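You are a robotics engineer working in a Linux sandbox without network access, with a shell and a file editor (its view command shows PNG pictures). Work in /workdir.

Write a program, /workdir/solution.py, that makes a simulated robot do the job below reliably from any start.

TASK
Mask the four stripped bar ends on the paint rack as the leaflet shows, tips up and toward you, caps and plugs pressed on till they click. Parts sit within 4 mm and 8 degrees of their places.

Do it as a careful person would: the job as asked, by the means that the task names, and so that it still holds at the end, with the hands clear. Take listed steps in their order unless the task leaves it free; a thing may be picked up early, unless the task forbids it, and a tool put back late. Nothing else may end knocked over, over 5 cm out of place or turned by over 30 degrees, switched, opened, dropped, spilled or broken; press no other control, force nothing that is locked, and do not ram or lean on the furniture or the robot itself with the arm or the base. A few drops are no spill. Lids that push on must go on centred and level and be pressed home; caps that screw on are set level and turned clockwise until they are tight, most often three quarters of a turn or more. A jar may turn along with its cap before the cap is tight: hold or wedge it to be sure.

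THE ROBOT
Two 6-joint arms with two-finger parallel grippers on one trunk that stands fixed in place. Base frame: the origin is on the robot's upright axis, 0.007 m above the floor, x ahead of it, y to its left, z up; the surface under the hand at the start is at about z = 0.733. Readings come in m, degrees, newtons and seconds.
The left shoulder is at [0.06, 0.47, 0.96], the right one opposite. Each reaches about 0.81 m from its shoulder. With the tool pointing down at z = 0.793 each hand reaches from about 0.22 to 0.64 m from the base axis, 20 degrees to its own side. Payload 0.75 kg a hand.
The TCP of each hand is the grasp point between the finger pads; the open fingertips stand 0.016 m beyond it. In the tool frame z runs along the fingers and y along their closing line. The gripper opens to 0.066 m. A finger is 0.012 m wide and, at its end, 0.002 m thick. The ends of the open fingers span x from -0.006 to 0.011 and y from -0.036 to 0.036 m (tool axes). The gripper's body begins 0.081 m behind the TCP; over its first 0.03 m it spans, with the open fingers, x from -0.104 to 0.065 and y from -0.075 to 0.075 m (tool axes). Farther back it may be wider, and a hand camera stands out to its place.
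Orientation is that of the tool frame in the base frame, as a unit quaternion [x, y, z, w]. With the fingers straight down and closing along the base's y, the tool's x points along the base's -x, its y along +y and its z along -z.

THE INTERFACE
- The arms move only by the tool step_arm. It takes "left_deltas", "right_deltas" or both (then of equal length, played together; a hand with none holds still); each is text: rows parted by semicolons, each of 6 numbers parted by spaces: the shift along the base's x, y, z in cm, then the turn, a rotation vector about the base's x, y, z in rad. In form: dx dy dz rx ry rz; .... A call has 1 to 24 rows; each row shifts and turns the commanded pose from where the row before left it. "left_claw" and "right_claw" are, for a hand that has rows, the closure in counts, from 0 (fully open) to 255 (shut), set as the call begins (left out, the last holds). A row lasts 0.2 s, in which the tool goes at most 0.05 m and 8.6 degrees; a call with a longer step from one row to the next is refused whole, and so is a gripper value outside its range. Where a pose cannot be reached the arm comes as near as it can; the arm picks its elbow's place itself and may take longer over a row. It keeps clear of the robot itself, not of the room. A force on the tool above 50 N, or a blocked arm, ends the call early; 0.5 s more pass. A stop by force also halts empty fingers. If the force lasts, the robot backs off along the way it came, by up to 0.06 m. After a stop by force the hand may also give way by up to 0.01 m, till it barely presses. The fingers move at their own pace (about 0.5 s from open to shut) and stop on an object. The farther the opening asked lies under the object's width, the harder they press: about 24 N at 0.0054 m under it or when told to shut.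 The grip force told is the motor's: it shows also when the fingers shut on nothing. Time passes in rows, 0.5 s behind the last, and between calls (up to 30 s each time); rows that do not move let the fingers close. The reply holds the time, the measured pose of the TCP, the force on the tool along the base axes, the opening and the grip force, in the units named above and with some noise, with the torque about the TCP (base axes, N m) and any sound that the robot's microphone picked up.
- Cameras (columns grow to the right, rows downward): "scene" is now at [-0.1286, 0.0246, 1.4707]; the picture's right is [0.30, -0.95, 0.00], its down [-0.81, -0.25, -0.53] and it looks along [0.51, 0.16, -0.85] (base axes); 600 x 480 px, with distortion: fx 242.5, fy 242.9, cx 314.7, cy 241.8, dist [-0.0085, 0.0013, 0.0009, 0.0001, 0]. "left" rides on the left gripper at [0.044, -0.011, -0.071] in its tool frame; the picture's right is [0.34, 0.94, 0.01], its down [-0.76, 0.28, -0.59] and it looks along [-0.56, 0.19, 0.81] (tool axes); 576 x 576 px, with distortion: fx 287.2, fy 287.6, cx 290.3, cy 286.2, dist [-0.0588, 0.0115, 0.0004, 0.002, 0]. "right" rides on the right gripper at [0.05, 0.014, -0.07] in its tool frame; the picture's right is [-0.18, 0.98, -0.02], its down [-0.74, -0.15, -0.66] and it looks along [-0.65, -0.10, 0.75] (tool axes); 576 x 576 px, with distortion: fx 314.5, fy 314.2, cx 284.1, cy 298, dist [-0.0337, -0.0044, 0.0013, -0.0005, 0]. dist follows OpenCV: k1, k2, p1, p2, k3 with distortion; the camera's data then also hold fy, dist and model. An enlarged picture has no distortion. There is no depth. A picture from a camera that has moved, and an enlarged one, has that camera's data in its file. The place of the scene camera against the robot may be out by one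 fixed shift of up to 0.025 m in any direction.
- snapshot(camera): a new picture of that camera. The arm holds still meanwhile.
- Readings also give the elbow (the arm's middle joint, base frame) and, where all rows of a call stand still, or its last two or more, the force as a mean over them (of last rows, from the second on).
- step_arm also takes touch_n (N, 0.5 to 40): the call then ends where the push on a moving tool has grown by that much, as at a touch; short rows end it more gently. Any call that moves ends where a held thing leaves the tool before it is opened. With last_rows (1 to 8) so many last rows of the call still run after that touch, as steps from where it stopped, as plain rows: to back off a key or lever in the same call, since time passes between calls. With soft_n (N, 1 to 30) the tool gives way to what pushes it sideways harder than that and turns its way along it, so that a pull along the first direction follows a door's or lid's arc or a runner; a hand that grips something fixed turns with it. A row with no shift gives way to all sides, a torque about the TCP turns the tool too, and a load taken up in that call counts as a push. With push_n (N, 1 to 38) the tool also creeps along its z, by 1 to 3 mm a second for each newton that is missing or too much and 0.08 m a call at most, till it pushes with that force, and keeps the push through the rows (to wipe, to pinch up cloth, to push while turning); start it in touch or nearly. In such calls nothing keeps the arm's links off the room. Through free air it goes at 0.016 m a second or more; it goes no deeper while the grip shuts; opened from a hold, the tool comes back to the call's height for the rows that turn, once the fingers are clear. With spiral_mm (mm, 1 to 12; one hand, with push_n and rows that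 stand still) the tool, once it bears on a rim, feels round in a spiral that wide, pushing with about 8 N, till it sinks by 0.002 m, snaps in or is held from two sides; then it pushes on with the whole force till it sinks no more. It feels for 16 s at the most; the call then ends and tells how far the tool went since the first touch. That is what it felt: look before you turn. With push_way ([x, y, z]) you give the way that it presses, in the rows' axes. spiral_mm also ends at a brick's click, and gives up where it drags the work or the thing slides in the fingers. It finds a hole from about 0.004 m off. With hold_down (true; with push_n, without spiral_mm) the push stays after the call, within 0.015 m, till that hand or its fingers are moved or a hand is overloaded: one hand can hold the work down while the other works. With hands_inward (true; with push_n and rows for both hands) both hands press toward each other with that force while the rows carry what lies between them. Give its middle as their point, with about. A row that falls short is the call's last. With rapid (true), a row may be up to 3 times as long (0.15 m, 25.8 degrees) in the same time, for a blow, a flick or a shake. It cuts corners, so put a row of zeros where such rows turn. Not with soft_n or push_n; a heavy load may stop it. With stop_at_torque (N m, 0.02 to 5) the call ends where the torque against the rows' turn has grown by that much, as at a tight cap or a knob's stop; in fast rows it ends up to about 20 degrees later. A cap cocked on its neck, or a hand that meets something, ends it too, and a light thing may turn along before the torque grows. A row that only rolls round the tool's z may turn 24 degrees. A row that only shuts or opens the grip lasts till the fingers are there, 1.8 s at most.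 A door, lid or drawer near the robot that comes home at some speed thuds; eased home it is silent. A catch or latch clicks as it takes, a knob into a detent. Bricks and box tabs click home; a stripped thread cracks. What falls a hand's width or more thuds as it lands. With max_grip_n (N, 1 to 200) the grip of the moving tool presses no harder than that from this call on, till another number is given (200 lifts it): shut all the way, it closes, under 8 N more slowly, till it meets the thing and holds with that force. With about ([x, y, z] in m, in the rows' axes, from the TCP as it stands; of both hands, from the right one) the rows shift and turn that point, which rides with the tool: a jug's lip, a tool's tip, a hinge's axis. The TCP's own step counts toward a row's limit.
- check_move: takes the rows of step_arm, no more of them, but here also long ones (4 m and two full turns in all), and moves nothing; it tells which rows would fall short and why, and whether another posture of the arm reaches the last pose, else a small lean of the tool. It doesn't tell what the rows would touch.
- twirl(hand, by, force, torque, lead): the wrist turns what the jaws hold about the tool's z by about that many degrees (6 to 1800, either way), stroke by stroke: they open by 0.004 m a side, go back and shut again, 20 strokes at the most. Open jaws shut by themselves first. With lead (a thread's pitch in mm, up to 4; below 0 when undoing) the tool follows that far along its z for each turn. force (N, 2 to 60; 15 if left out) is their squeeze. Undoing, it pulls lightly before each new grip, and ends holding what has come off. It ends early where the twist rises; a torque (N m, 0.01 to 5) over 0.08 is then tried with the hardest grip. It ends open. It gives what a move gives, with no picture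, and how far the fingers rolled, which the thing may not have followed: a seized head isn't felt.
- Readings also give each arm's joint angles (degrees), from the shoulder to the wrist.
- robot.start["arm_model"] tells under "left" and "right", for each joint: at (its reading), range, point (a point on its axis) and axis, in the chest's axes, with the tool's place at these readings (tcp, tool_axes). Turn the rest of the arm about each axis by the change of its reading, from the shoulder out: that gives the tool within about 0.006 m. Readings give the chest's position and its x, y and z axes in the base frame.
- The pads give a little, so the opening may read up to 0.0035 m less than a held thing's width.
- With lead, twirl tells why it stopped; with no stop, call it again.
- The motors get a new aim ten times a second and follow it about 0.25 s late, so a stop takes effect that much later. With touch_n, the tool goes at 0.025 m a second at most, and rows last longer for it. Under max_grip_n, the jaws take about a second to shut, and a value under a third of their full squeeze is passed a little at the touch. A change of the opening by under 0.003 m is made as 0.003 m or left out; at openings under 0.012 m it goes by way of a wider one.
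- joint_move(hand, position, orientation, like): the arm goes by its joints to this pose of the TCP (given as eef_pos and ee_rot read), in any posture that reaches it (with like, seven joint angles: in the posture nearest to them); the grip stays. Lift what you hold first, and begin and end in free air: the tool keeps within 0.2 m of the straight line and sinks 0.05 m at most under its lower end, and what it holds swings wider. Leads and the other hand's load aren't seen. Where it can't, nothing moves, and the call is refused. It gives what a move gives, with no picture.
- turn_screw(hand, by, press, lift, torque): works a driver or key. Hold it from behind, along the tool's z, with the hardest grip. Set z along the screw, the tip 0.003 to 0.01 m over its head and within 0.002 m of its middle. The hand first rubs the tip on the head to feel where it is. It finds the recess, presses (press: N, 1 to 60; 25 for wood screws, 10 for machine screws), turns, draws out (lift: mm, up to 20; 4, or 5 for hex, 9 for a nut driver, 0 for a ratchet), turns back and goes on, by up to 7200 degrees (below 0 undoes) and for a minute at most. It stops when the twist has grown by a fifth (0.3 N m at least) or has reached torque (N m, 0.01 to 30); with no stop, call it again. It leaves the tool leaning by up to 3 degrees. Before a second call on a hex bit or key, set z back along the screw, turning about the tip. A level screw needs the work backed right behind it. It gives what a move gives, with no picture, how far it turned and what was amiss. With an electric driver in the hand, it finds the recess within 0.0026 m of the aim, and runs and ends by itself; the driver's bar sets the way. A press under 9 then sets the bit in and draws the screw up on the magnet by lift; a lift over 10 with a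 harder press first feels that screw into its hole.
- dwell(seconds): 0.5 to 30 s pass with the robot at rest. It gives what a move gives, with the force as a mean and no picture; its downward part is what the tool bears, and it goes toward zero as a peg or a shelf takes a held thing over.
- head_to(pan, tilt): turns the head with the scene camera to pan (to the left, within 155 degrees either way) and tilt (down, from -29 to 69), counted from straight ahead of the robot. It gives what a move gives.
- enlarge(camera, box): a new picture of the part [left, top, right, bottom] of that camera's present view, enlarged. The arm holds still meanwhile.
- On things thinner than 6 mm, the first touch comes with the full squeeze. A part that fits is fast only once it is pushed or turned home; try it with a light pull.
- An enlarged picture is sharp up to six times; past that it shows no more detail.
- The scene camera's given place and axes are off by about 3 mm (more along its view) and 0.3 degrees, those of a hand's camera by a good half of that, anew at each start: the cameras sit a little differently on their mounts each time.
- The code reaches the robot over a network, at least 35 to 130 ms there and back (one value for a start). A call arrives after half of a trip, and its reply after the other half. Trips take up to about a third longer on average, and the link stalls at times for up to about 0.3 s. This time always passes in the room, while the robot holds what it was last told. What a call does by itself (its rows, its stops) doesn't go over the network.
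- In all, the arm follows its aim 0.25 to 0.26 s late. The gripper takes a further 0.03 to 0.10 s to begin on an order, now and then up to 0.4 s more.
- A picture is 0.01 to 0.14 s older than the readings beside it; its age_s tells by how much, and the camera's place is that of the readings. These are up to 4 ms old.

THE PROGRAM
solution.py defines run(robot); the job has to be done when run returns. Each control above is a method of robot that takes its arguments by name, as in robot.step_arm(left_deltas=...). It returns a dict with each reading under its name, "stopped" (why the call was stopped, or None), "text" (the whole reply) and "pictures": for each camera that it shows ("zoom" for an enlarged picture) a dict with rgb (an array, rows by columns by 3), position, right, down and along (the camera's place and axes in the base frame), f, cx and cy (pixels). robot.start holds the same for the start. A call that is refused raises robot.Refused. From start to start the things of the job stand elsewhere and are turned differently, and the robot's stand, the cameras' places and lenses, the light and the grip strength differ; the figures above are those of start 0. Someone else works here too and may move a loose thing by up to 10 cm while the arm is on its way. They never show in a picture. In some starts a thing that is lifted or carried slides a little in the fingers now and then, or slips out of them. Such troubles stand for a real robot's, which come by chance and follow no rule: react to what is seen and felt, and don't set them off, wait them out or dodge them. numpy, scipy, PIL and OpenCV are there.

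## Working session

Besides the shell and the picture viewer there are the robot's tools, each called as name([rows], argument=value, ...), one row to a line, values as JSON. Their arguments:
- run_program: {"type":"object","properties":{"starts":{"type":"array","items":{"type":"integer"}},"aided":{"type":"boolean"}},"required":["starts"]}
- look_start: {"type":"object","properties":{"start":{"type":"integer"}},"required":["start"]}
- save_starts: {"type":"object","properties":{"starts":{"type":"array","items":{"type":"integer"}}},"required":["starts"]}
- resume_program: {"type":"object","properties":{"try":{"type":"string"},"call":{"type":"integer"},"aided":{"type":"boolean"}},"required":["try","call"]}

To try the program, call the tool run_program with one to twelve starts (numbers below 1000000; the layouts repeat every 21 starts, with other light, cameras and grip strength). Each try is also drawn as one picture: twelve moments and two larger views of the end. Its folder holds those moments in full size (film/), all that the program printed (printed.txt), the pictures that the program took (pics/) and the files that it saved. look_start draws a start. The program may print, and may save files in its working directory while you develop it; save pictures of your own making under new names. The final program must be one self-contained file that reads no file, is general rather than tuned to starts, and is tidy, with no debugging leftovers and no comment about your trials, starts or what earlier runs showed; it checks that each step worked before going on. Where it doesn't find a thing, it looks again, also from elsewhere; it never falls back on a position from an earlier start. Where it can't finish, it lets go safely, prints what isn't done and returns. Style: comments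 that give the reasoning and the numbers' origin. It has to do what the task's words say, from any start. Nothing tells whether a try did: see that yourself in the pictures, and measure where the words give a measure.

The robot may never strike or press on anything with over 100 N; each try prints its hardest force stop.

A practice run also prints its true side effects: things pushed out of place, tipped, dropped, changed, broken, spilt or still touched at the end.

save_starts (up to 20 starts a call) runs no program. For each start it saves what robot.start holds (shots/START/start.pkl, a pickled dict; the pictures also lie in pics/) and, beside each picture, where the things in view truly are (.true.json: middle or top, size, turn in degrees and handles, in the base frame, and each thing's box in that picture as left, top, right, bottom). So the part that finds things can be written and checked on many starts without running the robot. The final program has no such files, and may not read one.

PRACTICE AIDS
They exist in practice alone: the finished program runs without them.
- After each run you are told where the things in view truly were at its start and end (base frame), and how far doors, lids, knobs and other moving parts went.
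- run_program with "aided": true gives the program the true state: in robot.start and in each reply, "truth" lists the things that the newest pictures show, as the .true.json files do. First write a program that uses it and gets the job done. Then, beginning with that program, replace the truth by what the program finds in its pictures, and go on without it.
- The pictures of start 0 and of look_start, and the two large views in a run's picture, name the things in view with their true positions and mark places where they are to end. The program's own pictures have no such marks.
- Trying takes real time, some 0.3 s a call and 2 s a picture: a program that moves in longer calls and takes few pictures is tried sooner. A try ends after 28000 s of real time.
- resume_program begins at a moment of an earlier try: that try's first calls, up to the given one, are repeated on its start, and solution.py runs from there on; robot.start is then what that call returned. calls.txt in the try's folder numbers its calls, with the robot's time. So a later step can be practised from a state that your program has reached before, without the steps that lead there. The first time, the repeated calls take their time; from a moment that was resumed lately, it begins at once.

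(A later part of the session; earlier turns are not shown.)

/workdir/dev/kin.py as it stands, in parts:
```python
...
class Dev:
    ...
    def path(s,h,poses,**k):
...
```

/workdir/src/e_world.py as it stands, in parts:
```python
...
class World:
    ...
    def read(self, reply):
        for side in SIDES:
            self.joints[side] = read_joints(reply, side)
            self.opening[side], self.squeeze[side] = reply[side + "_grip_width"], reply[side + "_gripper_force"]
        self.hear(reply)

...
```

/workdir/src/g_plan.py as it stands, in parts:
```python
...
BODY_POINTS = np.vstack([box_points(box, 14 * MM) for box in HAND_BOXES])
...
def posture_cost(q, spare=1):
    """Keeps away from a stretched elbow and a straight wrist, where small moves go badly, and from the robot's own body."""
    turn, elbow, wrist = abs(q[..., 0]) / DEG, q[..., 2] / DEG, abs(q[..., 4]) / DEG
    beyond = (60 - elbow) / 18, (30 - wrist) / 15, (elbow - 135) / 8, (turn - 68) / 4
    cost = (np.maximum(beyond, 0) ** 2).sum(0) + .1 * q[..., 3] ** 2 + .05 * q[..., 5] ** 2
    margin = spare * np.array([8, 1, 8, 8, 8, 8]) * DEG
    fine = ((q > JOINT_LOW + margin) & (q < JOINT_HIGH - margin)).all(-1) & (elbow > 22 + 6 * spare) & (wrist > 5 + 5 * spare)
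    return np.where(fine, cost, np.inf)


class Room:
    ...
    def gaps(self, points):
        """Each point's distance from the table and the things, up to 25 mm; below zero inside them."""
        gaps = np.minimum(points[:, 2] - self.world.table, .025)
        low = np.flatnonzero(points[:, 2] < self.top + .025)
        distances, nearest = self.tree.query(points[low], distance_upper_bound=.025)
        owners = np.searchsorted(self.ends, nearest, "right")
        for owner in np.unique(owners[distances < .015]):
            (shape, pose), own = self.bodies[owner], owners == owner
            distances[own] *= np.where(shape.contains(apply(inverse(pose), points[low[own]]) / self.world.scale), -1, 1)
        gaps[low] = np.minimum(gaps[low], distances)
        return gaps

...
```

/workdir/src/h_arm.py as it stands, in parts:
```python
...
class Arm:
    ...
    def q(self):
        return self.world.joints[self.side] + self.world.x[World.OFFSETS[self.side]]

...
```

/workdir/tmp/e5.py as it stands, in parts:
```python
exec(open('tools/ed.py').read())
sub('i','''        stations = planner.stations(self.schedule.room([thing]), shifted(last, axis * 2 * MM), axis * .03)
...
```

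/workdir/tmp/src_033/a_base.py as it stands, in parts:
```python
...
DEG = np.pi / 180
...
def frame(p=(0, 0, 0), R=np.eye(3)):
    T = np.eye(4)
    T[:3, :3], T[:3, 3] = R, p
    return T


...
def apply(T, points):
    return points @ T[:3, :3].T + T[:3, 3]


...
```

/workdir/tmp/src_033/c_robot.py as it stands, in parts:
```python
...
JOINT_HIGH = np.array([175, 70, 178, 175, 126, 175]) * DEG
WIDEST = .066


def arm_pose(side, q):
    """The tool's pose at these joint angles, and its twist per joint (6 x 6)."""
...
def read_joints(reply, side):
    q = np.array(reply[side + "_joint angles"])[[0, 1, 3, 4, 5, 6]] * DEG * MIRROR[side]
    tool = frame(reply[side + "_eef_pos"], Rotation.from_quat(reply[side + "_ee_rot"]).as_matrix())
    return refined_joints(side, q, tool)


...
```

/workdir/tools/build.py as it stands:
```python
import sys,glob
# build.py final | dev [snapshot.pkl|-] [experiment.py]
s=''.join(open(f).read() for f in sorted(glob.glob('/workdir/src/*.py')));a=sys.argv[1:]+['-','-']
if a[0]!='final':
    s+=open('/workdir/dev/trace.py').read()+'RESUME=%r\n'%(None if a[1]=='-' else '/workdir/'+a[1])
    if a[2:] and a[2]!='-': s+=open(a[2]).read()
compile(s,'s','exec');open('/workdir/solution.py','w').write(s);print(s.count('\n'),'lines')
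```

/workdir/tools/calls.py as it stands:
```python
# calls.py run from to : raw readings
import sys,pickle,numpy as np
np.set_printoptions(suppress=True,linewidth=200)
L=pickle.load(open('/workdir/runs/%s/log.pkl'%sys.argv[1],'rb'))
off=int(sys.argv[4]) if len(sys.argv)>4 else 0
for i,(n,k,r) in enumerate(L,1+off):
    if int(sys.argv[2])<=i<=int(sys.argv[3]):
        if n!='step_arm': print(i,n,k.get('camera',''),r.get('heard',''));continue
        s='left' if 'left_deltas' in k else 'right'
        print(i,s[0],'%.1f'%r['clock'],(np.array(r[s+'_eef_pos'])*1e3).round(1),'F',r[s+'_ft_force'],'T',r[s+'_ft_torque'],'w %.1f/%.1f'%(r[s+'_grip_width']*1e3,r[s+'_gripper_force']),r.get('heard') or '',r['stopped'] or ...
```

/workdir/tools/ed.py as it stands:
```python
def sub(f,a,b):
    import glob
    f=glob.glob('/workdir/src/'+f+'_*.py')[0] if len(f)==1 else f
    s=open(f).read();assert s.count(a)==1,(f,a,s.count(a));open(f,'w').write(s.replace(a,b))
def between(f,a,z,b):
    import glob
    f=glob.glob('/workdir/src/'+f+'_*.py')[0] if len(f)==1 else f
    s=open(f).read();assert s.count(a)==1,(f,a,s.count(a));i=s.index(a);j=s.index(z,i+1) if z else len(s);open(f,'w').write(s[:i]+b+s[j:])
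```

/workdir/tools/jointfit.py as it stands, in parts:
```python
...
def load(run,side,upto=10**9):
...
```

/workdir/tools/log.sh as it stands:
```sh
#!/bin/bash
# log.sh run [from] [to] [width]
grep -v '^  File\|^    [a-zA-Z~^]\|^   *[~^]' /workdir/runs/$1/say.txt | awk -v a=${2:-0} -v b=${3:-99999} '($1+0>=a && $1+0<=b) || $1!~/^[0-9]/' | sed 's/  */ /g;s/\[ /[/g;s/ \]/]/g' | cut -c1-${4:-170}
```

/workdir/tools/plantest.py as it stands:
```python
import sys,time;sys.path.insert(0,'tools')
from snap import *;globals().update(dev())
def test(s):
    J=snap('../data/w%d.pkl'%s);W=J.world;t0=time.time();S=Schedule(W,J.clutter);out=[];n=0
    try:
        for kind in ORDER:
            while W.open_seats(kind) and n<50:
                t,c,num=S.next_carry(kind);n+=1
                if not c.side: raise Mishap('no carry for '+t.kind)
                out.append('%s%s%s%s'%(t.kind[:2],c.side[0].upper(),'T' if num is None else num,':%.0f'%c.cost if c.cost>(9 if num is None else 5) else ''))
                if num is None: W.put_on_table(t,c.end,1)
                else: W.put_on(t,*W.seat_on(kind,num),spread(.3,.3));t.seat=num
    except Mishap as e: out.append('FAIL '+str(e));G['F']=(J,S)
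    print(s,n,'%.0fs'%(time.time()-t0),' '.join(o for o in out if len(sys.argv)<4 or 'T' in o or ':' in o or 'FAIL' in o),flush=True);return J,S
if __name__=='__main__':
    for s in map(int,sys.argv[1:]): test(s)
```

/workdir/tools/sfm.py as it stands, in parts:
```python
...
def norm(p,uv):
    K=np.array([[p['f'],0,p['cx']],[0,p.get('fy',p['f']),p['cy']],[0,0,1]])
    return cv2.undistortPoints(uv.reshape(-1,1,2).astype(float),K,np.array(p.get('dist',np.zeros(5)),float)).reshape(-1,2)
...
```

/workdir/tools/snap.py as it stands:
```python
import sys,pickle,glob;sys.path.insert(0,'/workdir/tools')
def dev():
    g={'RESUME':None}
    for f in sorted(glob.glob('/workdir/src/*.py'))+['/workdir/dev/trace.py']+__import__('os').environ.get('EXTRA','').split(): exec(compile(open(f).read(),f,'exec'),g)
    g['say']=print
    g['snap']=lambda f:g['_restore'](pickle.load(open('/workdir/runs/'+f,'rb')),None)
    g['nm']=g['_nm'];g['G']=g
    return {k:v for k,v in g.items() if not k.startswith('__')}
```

```bash
cd /workdir; tools/log.sh 040_start247 609 630 420 | grep -v "sight\|see " | head -20; echo; tools/log.sh 040_start247 786 812 170 | grep -v "sight" | head -30; python tools/calls.py 040_start247 102 105 | cut -c1-400
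```

```text
 609 999.6 inspect cap0 proud -0.1 home True owed 0 skew [-0.1]
 609 999.6 PLAN (cap2,carry(left 1.7 pitch 32 from [0.243 0.353 0.747] to [0.557 0.149 0.826]),2) cpu 0.4
 609 999.6 pick left cap2 carry(left 1.7 pitch 32 from [0.243 0.353 0.747] to [0.557 0.149 0.826])
 611 1007.3 travel left [0.243 0.35 0.814] [0.8 -1.1 1.] [0.2 -0.1 -0.1] q [-53. 13. 135. 25. 60. -154.] cpu 0.1
 613 1009.1 !! None ["left hand out of reach, approached as far as the arm can: row 6 (row 6: the arm would meet the robot's body; short by 0.007 m and 0.0 degrees)"]
 613 1009.1 MISHAP the left arm was out of reach
 613 1009.1 free_hands
 613 1009.1 take_stock
 613 1009.1 overview
 615 1015.6 travel left [0.3 0.45 1.057] [-2.6 5.4 -2.9] [0.7 -1. -0.1] q [-4. -24. 115. 1. 88. -4.] cpu 0.1
 621 1015.6 search_by_hand ..
 621 1015.6 PLAN (cap2,carry(left 2.2 pitch -40 from [0.243 0.353 0.747] to [0.557 0.149 0.826]),2) cpu 0.5
 621 1015.6 pick left cap2 carry(left 2.2 pitch -40 from [0.243 0.353 0.747] to [0.557 0.149 0.826])
 622 1021.3 travel left [0.251 0.348 0.809] [-0.2 -0.8 -1.6] [0.1 -0.1 0.2] q [-32. 26. 119. -1. 76. -1.] cpu 0.0
 624 1024.0 line [0.251 0.3479 0.765] [-0.4 1.4 0.5] [-0. 0.1 -0.1] F [-7.8 5.3 5.3] w 41.3/0.1
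 630 1031.0 settle 6 [-0.5 0.2 1.3] [-0.1 -0.2 0.1] q [-32. 33. 119. -1. 69. -1.]

 786 1282.1 see left wob [-0.2 -0.3 -0.3] [-0.1 0.1 -0.]
 786 1282.1 see left bar3:86/1 wob [-0. -0.4 -0.3] [-0.1 0.1 -0.1]
 786 1282.1 inspect plug1 proud -0.1 home True owed 0 skew [1.5]
 786 1282.1 PLAN (plug3,carry(right 2.3 pitch 24 from [0.542 -0.044 0.751] to [0.463 0.078 0.828]),1) cpu 4.9
 786 1282.1 pick right plug3 carry(right 2.3 pitch 24 from [0.542 -0.044 0.751] to [0.463 0.078 0.828])
 788 1297.0 travel left [0.3 0.45 1.057] [-0.8 -0.1 1.6] [-0.2 -0.5 0.2] q [-5. -23. 113. -0. 89. -5.] cpu 0.0
 789 1302.5 travel right [0.541 -0.044 0.828] [-0.8 -0.7 -3.6] [-0.3 0.3 -0.3] q [42. 53. 54. -0. 50. -1.] cpu 0.0
 790 1302.5 see right plug3:88/1 holder3:98/1 plug2:92/1 wob [0.6 -0.2 -0.2] [-0. 0. 0.1]
 791 1305.1 line [0.5414 -0.0442 0.7844] [-1.1 -0.3 -0.3] [0. -0.1 -0.] F [-0.1 -0.1 4.8] w 31.8/0.0
 795 1309.8 settle 4 [3.6 3.1 5.9] [0.3 -0.5 -0.3] q [42. 56. 54. -0. 45. -1.]
 796 1312.6 line [0.5413 -0.0441 0.8284] [-2.4 -0.9 -7.6] [-0.1 0.5 -0.2] F [1.5 1.3 -8.1] w 31.8/0.1
 797 1314.4 line [0.5413 -0.0441 0.8284] [0.4 0.7 2.4] [0.2 -0.1 -0.2] F [14.3 12.4 -5.9] w 31.8/0.0
 797 1314.4 MISHAP the fingers met something on their way down
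 797 1314.4 free_hands
 797 1314.4 take_stock
 797 1314.4 overview
 798 1319.8 travel right [0.3 -0.45 1.057] [-0.2 -0.7 3.] [0.2 -0.4 0.3] q [5. -23. 113. 0. 90. 4.] cpu 0.0
 804 1319.8 see scene holder3:99/10 cap0:80/0 cap2:81/1 cap1:76/0 plug3:72/6 cap3:81/0 plug2:71/11 bar1:84/1 plug0:61/1 bar0:75/2 bar2:84/1 plug1:57/0 bar3:75/0 rack2:80/
 804 1319.8 search_by_hand ..
 804 1319.8 PLAN (plug3,carry(right 3.3 pitch 24 from [0.542 -0.044 0.752] to [0.463 0.078 0.828]),1) cpu 4.4
 804 1319.8 pick right plug3 carry(right 3.3 pitch 24 from [0.542 -0.044 0.752] to [0.463 0.078 0.828])
 805 1330.6 travel right [0.541 -0.044 0.828] [-0.2 0.6 -2.2] [-0.1 0.1 -0.2] q [42. 53. 54. 0. 50. -1.] cpu 0.0
 806 1330.6 see right plug3:88/1 holder3:99/1 plug2:92/0 wob [0.7 -0.1 -0.2] [-0. 0. 0.1]
 807 1333.3 line [0.5413 -0.0442 0.7844] [-0.8 0. -0.3] [-0.2 0.2 -0.1] F [2.6 3. 3.8] w 31.8/0.1
 809 1335.7 settle 2 [0.4 -0.8 0.3] [-0.4 -0.3 -0.2] q [42. 56. 56. -1. 44. -1.]
 810 1337.4 grip 13.4 F [-5.6 -5.2 1.5] w 19.2/33.1
 811 1339.7 line [0.5417 -0.045 0.8288] [-0.7 0.3 -2.3] [0. 0.3 -0.1] F [1.2 2.1 -8.2] w 19.2/33.2
 812 1339.7 see right holder3:98/1 wob [0.7 0. -0.2] [0. 0. 0.2]
 812 1339.7 held plug3 [11.1 -0.1 31.] [-0.4 -0.5 0.2] w 19.2
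 812 1339.7 mount right plug3 carry(right 3.3 pitch 24 from [0.542 -0.044 0.752] to [0.463 0.078 0.828]) 1
102 l 1007.3 [242.4 350.  814.6] F [3.4, -3.4, 5.8] T [0.31, 0.15, 0.12] w 41.3/0.1  
103 enlarge left 
104 l 1009.1 [241.9 351.4 784.9] F [3.6, -4.5, 5.2] T [0.33, 0.14, 0.11] w 41.3/0.1  
105 l 1014.6 [ 297.6  454.8 1052.3] F [1.1, -1.3, -9.0] T [0.03, -0.38, 0.06] w 41.3/0.2  
```

```bash
cd /workdir && cat tools/calls.py; cat > tmp/c.py <<'E'
import pickle,sys,glob,numpy as np
sys.path.insert(0,'tools')
from snap import *;globals().update(dev())
L=pickle.load(open('runs/040_start247/log.pkl','rb'))
for i in range(280,289):
    n,k,r=L[i]
    if n=='step_arm': print(i+1,k.get('right_deltas')[-200:],'\n    ',(read_joints(r,'right')/DEG).round(2),r['right_ft_force'])
for f in sorted(glob.glob('runs/0[2-4]*/log.pkl')):
    for i,(n,k,r) in enumerate(pickle.load(open(f,'rb'))):
        if "robot's body" in r.get('text','') or 'other arm' in r.get('text',''):
            s='left' if 'left_deltas' in k else 'right';q=read_joints(r,s);T=arm_pose(s,q)[0]
            print(f[5:-8],i,s,(q/DEG).round(),'tcp',T[:3,3].round(3),'wrist',(T[:3,3]-.2*T[:3,2]).round(3),'x',T[:3,0].round(1))
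E
timeout 300 python -u tmp/c.py
```

```text
# calls.py run from to : raw readings
import sys,pickle,numpy as np
np.set_printoptions(suppress=True,linewidth=200)
L=pickle.load(open('/workdir/runs/%s/log.pkl'%sys.argv[1],'rb'))
off=int(sys.argv[4]) if len(sys.argv)>4 else 0
for i,(n,k,r) in enumerate(L,1+off):
    if int(sys.argv[2])<=i<=int(sys.argv[3]):
        if n!='step_arm': print(i,n,k.get('camera',''),r.get('heard',''));continue
        s='left' if 'left_deltas' in k else 'right'
        print(i,s[0],'%.1f'%r['clock'],(np.array(r[s+'_eef_pos'])*1e3).round(1),'F',r[s+'_ft_force'],'T',r[s+'_ft_torque'],'w %.1f/%.1f'%(r[s+'_grip_width']*1e3,r[s+'_gripper_force']),r.get('heard') or '',r['stopped'] or '')
282  -0.67 0.001 -0.000 0.001;0.01 0.02 -0.67 0.002 -0.001 0.001;0.01 0.02 -0.41 0.001 -0.000 0.001;-0.00 0.00 -0.20 0.000 -0.000 0.000;-0.00 0.01 -0.06 0.000 -0.000 0.000;0.00 0.00 0.00 0.000 0.000 0.000 
     [42.39 55.69 56.86 -2.03 42.54 -0.49] [-0.1, -0.1, 4.8]
283 0.19 0.23 0.60 0.007 -0.010 0.001;0.06 0.00 0.02 0.001 -0.003 -0.000;0.00 0.00 0.00 0.000 0.000 0.000 
     [42.36 55.75 56.71 -1.72 42.39 -1.1 ] [-15.4, -14.2, 3.6]
284 0.01 -0.05 0.04 -0.002 0.002 -0.001;0.02 -0.09 -0.02 -0.003 0.001 -0.007;0.00 0.00 0.00 0.000 0.000 0.000 
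     [42.39 55.72 56.69 -2.35 42.67 -0.4 ] [-15.7, -15.2, 2.6]
285 -0.04 0.02 -0.33 -0.000 0.001 0.000;0.02 0.07 -0.11 0.004 0.000 -0.001;0.00 0.00 0.00 0.000 0.000 0.000 
     [42.39 56.12 56.43 -2.39 42.68 -0.38] [-15.5, -14.7, 4.5]
286 0.23 0.21 0.58 0.006 -0.007 0.000;0.02 0.07 0.16 0.003 0.002 -0.001;0.00 0.00 0.00 0.000 0.000 0.000 
     [42.37 56.29 54.74 -2.21 43.53 -0.15] [-18.1, -16.8, 3.1]
287 0.55 -0.001 0.001 0.000;-0.07 -0.06 0.55 -0.001 0.001 0.000;0.24 0.21 0.91 0.009 -0.010 0.001;-0.02 -0.02 0.16 -0.000 0.000 -0.000;-0.01 -0.00 0.06 -0.000 0.000 -0.000;0.00 0.00 0.00 0.000 0.000 0.000 
     [42.38 52.34 55.91 -1.76 47.34 -0.42] [1.5, 1.3, -8.1]
288 0.02 -0.00 -0.000 0.000 0.001;0.10 0.04 0.39 0.001 -0.005 0.001;0.07 0.02 0.23 0.000 -0.002 0.000;0.03 0.01 0.12 0.001 -0.002 0.001;0.01 0.00 0.04 -0.000 -0.000 -0.000;0.00 0.00 0.00 0.000 0.000 0.000 
     [42.38 51.92 54.91 -2.01 48.11 -0.35] [14.3, 12.4, -5.9]
289 004 0.022 -0.038;-2.24 -1.23 0.09 -0.003 0.022 -0.038;-1.37 -0.66 -0.00 -0.001 0.013 -0.023;-0.68 -0.31 -0.02 -0.001 0.007 -0.012;-0.23 -0.10 -0.01 -0.000 0.002 -0.004;0.00 0.00 0.00 0.000 0.000 0.000 
     [  5.36 -23.   113.57  -1.94  88.09   4.71] [10.4, 1.5, 3.4]
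027_start309 297 right [ 68.  27. 142. -91.  46. 163.] tcp [ 0.299 -0.269  0.771] wrist [ 0.154 -0.242  0.906] x [-0.7  0.1 -0.7]
033_start242 117 right [ 75.  53.  59. -36.  59. -96.] tcp [0.312 0.08  0.81 ] wrist [0.204 0.065 0.978] x [0.8 0.1 0.5]
033_start246 290 right [ 67.  27. 142. -92.  46. 163.] tcp [ 0.3   -0.27   0.771] wrist [ 0.154 -0.243  0.905] x [-0.7  0.1 -0.7]
033_start247 467 right [ 79.  56.  72. -75.  38.  33.] tcp [0.299 0.117 0.774] wrist [0.162 0.038 0.896] x [ 0.3 -0.9 -0.2]
040_start247 103 left [ -52.   19.  135.   26.   54. -160.] tcp [0.242 0.351 0.785] wrist [0.234 0.244 0.954] x [-0.  -0.8 -0.5]
```

```bash
cd /workdir && export OMP_NUM_THREADS=1; cat > tmp/c.py <<'E'
import pickle,sys,glob,numpy as np
sys.path.insert(0,'tools')
from snap import *;globals().update(dev())
ev=[];ok=[]
for f in sorted(glob.glob('runs/0[2-4]*/log.pkl')):
    for i,(n,k,r) in enumerate(pickle.load(open(f,'rb'))):
        if n!='step_arm': continue
        s='left' if 'left_deltas' in k else 'right'
        if r[s+'_eef_pos'][0]>.36: continue
        T=frame(r[s+'_eef_pos'],Rotation.from_quat(r[s+'_ee_rot']).as_matrix());P=apply(T,BODY_POINTS)
        P=P[(P[:,0]<.24)&(P[:,2]<.95)]
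        if "robot's body" in r.get('text',''): ev.append(P)
        elif len(P): ok.append((f[5:-8],i,P))
print(len(ok))
def d(P,X,Z): return np.hypot(np.maximum(P[:,0]-X,0),np.maximum(P[:,2]-Z,0)).min()*1000
for X in (.10,.12,.13,.14):
    for Z in (.81,.83,.85):
        print(X,Z,np.round([d(P,X,Z) for P in ev]),np.round(sorted(d(P,X,Z) for *_,P in ok)[:60:6]))
E
timeout 500 python -u tmp/c.py
```

```text
1012
0.1 0.81 [69. 66. 69. 62. 64.] [63. 71. 72. 75. 78. 78. 79. 84. 85. 86.]
0.1 0.83 [54. 53. 54. 54. 61.] [55. 56. 58. 60. 67. 73. 74. 75. 77. 78.]
0.1 0.85 [40. 43. 40. 39. 60.] [41. 44. 45. 49. 59. 60. 61. 66. 74. 75.]
0.12 0.81 [55. 48. 55. 42. 46.] [43. 57. 59. 59. 60. 63. 64. 66. 67. 68.]
0.12 0.83 [41. 38. 41. 41. 41.] [42. 44. 45. 47. 51. 54. 56. 58. 59. 60.]
0.12 0.85 [26. 25. 26. 26. 40.] [26. 28. 30. 32. 40. 46. 47. 52. 54. 55.]
0.13 0.81 [49. 39. 49. 32. 37.] [33. 48. 50. 51. 53. 55. 56. 57. 58. 60.]
0.13 0.83 [34. 31. 34. 32. 31.] [33. 37. 39. 41. 43. 45. 46. 49. 51. 51.]
0.13 0.85 [20. 18. 19. 19. 30.] [20. 22. 24. 25. 31. 37. 39. 43. 44. 45.]
0.14 0.81 [42. 30. 42. 22. 30.] [23. 38. 41. 43. 46. 47. 48. 49. 50. 52.]
0.14 0.83 [27. 21. 27. 22. 21.] [23. 29. 32. 34. 35. 37. 37. 41. 42. 44.]
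0.14 0.85 [13. 10. 13. 13. 20.] [15. 17. 19. 21. 23. 30. 31. 34. 35. 35.]
```

```bash
cd /workdir && export OMP_NUM_THREADS=1 && cat > tmp/e.py <<'E'
exec(open('tools/ed.py').read())
sub('c','''WIDEST = .066
''','''WIDEST = .066
# The front top edge (x, z) of the shelf that the arms stand on. The robot keeps its hands 41 mm from it.
SHELF, SHELF_GAP = np.array([.12, .83]), .048
''')
sub('g','''    """Keeps away from a stretched elbow and a straight wrist, where small moves go badly, and from the robot's own body."""
    turn, elbow, wrist = abs(q[..., 0]) / DEG, q[..., 2] / DEG, abs(q[..., 4]) / DEG
    beyond = (60 - elbow) / 18, (30 - wrist) / 15, (elbow - 135) / 8, (turn - 68) / 4
''','''    """Keeps away from a stretched or folded elbow and a straight wrist, where small moves go badly."""
    elbow, wrist = q[..., 2] / DEG, abs(q[..., 4]) / DEG
    beyond = (60 - elbow) / 18, (elbow - 140) / 15, (30 - wrist) / 15
''')
sub('g','''        """Each point's distance from the table and the things, up to 25 mm; below zero inside them."""
        gaps = np.minimum(points[:, 2] - self.world.table, .025)
''','''        """Each point's distance from the table, the robot's shelf and the things, up to 25 mm; below zero inside them."""
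        shelf = np.linalg.norm(np.maximum(points[:, ::2] - SHELF, 0), axis=1) - SHELF_GAP
        gaps = np.minimum(np.minimum(points[:, 2] - self.world.table, shelf), .025)
''')
E
python tmp/e.py; timeout 575 python -u tools/plantest.py $(seq 0 19) 2>&1 | grep -v ^PLAN
```

```text
0 20 41s plR1:5
1 21 8s baRT plL2:5
2 21 11s caRT
3 23 24s caRT baLT caLT
4 23 34s caRT caRT baL3:6 baLT
5 23 19s caLT baR0:5 caR0:6 plRT plRT
6 23 23s caRT caRT baLT
7 23 26s caRT caRT plLT
8 25 37s coRT caRT caLT baLT plLT
9 21 12s caLT:17
10 23 15s caRT baLT plLT
11 22 12s plLT plLT
12 22 20s caRT baLT
13 20 9s 
14 22 12s caLT plRT
15 20 12s 
16 22 21s caLT caLT plL2:5
17 21 13s caRT baR1:7
18 21 22s caLT
19 23 12s caLT caLT baRT
```

```bash
cd /workdir && python tools/build.py dev && rm -rf tmp/src_041 && cp -r src tmp/src_041 && cat tools/brief.py
```

```text
2869 lines
# brief.py run... : one line per op (only the unusual ones unless -v)
import sys,re
V='-v' in sys.argv
for r in [a for a in sys.argv[1:] if a!='-v']:
    L=[re.sub(' +',' ',l.strip()) for l in open('/workdir/runs/%s/say.txt'%r)];out=[];slides=0;cur=''
    for l in L:
        p=l.split(' ',2)
        if len(p)<3 or not p[0].isdigit():
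            if 'Error' in l: out.append(l[:100])
            continue
        n,t=p[0],p[2]
        if t.startswith('PLAN'): cur=t[6:].split(',')[0];slides=0;V and out.append('\n'+n+':'+cur)
        elif t.startswith('slide'):
            slides+=1
            if slides>1+cur.startswith(('bar','plug')): out.append('%s:retry-%s'%(n,cur))
        elif t.startswith('MISHAP'): out.append('%s:[%s %s]'%(n,cur,t[7:90]))
        elif t.startswith(('press','reseat','square','remount')): slides=-9;cur=t.split()[1];(V or not t.startswith('press cap')) and out.append(n+':'+t.replace(' ','-'))
        elif t.startswith('!!') and (V or "None ['heard: snap']" not in t): out.append(n+':'+(t[3:110] if t[3:7]!='None' else t[9:70]))
        elif t.startswith('END'): out.append('%s/%ss %s'%(n,p[1],t))
    print(r,' '.join(out))
```

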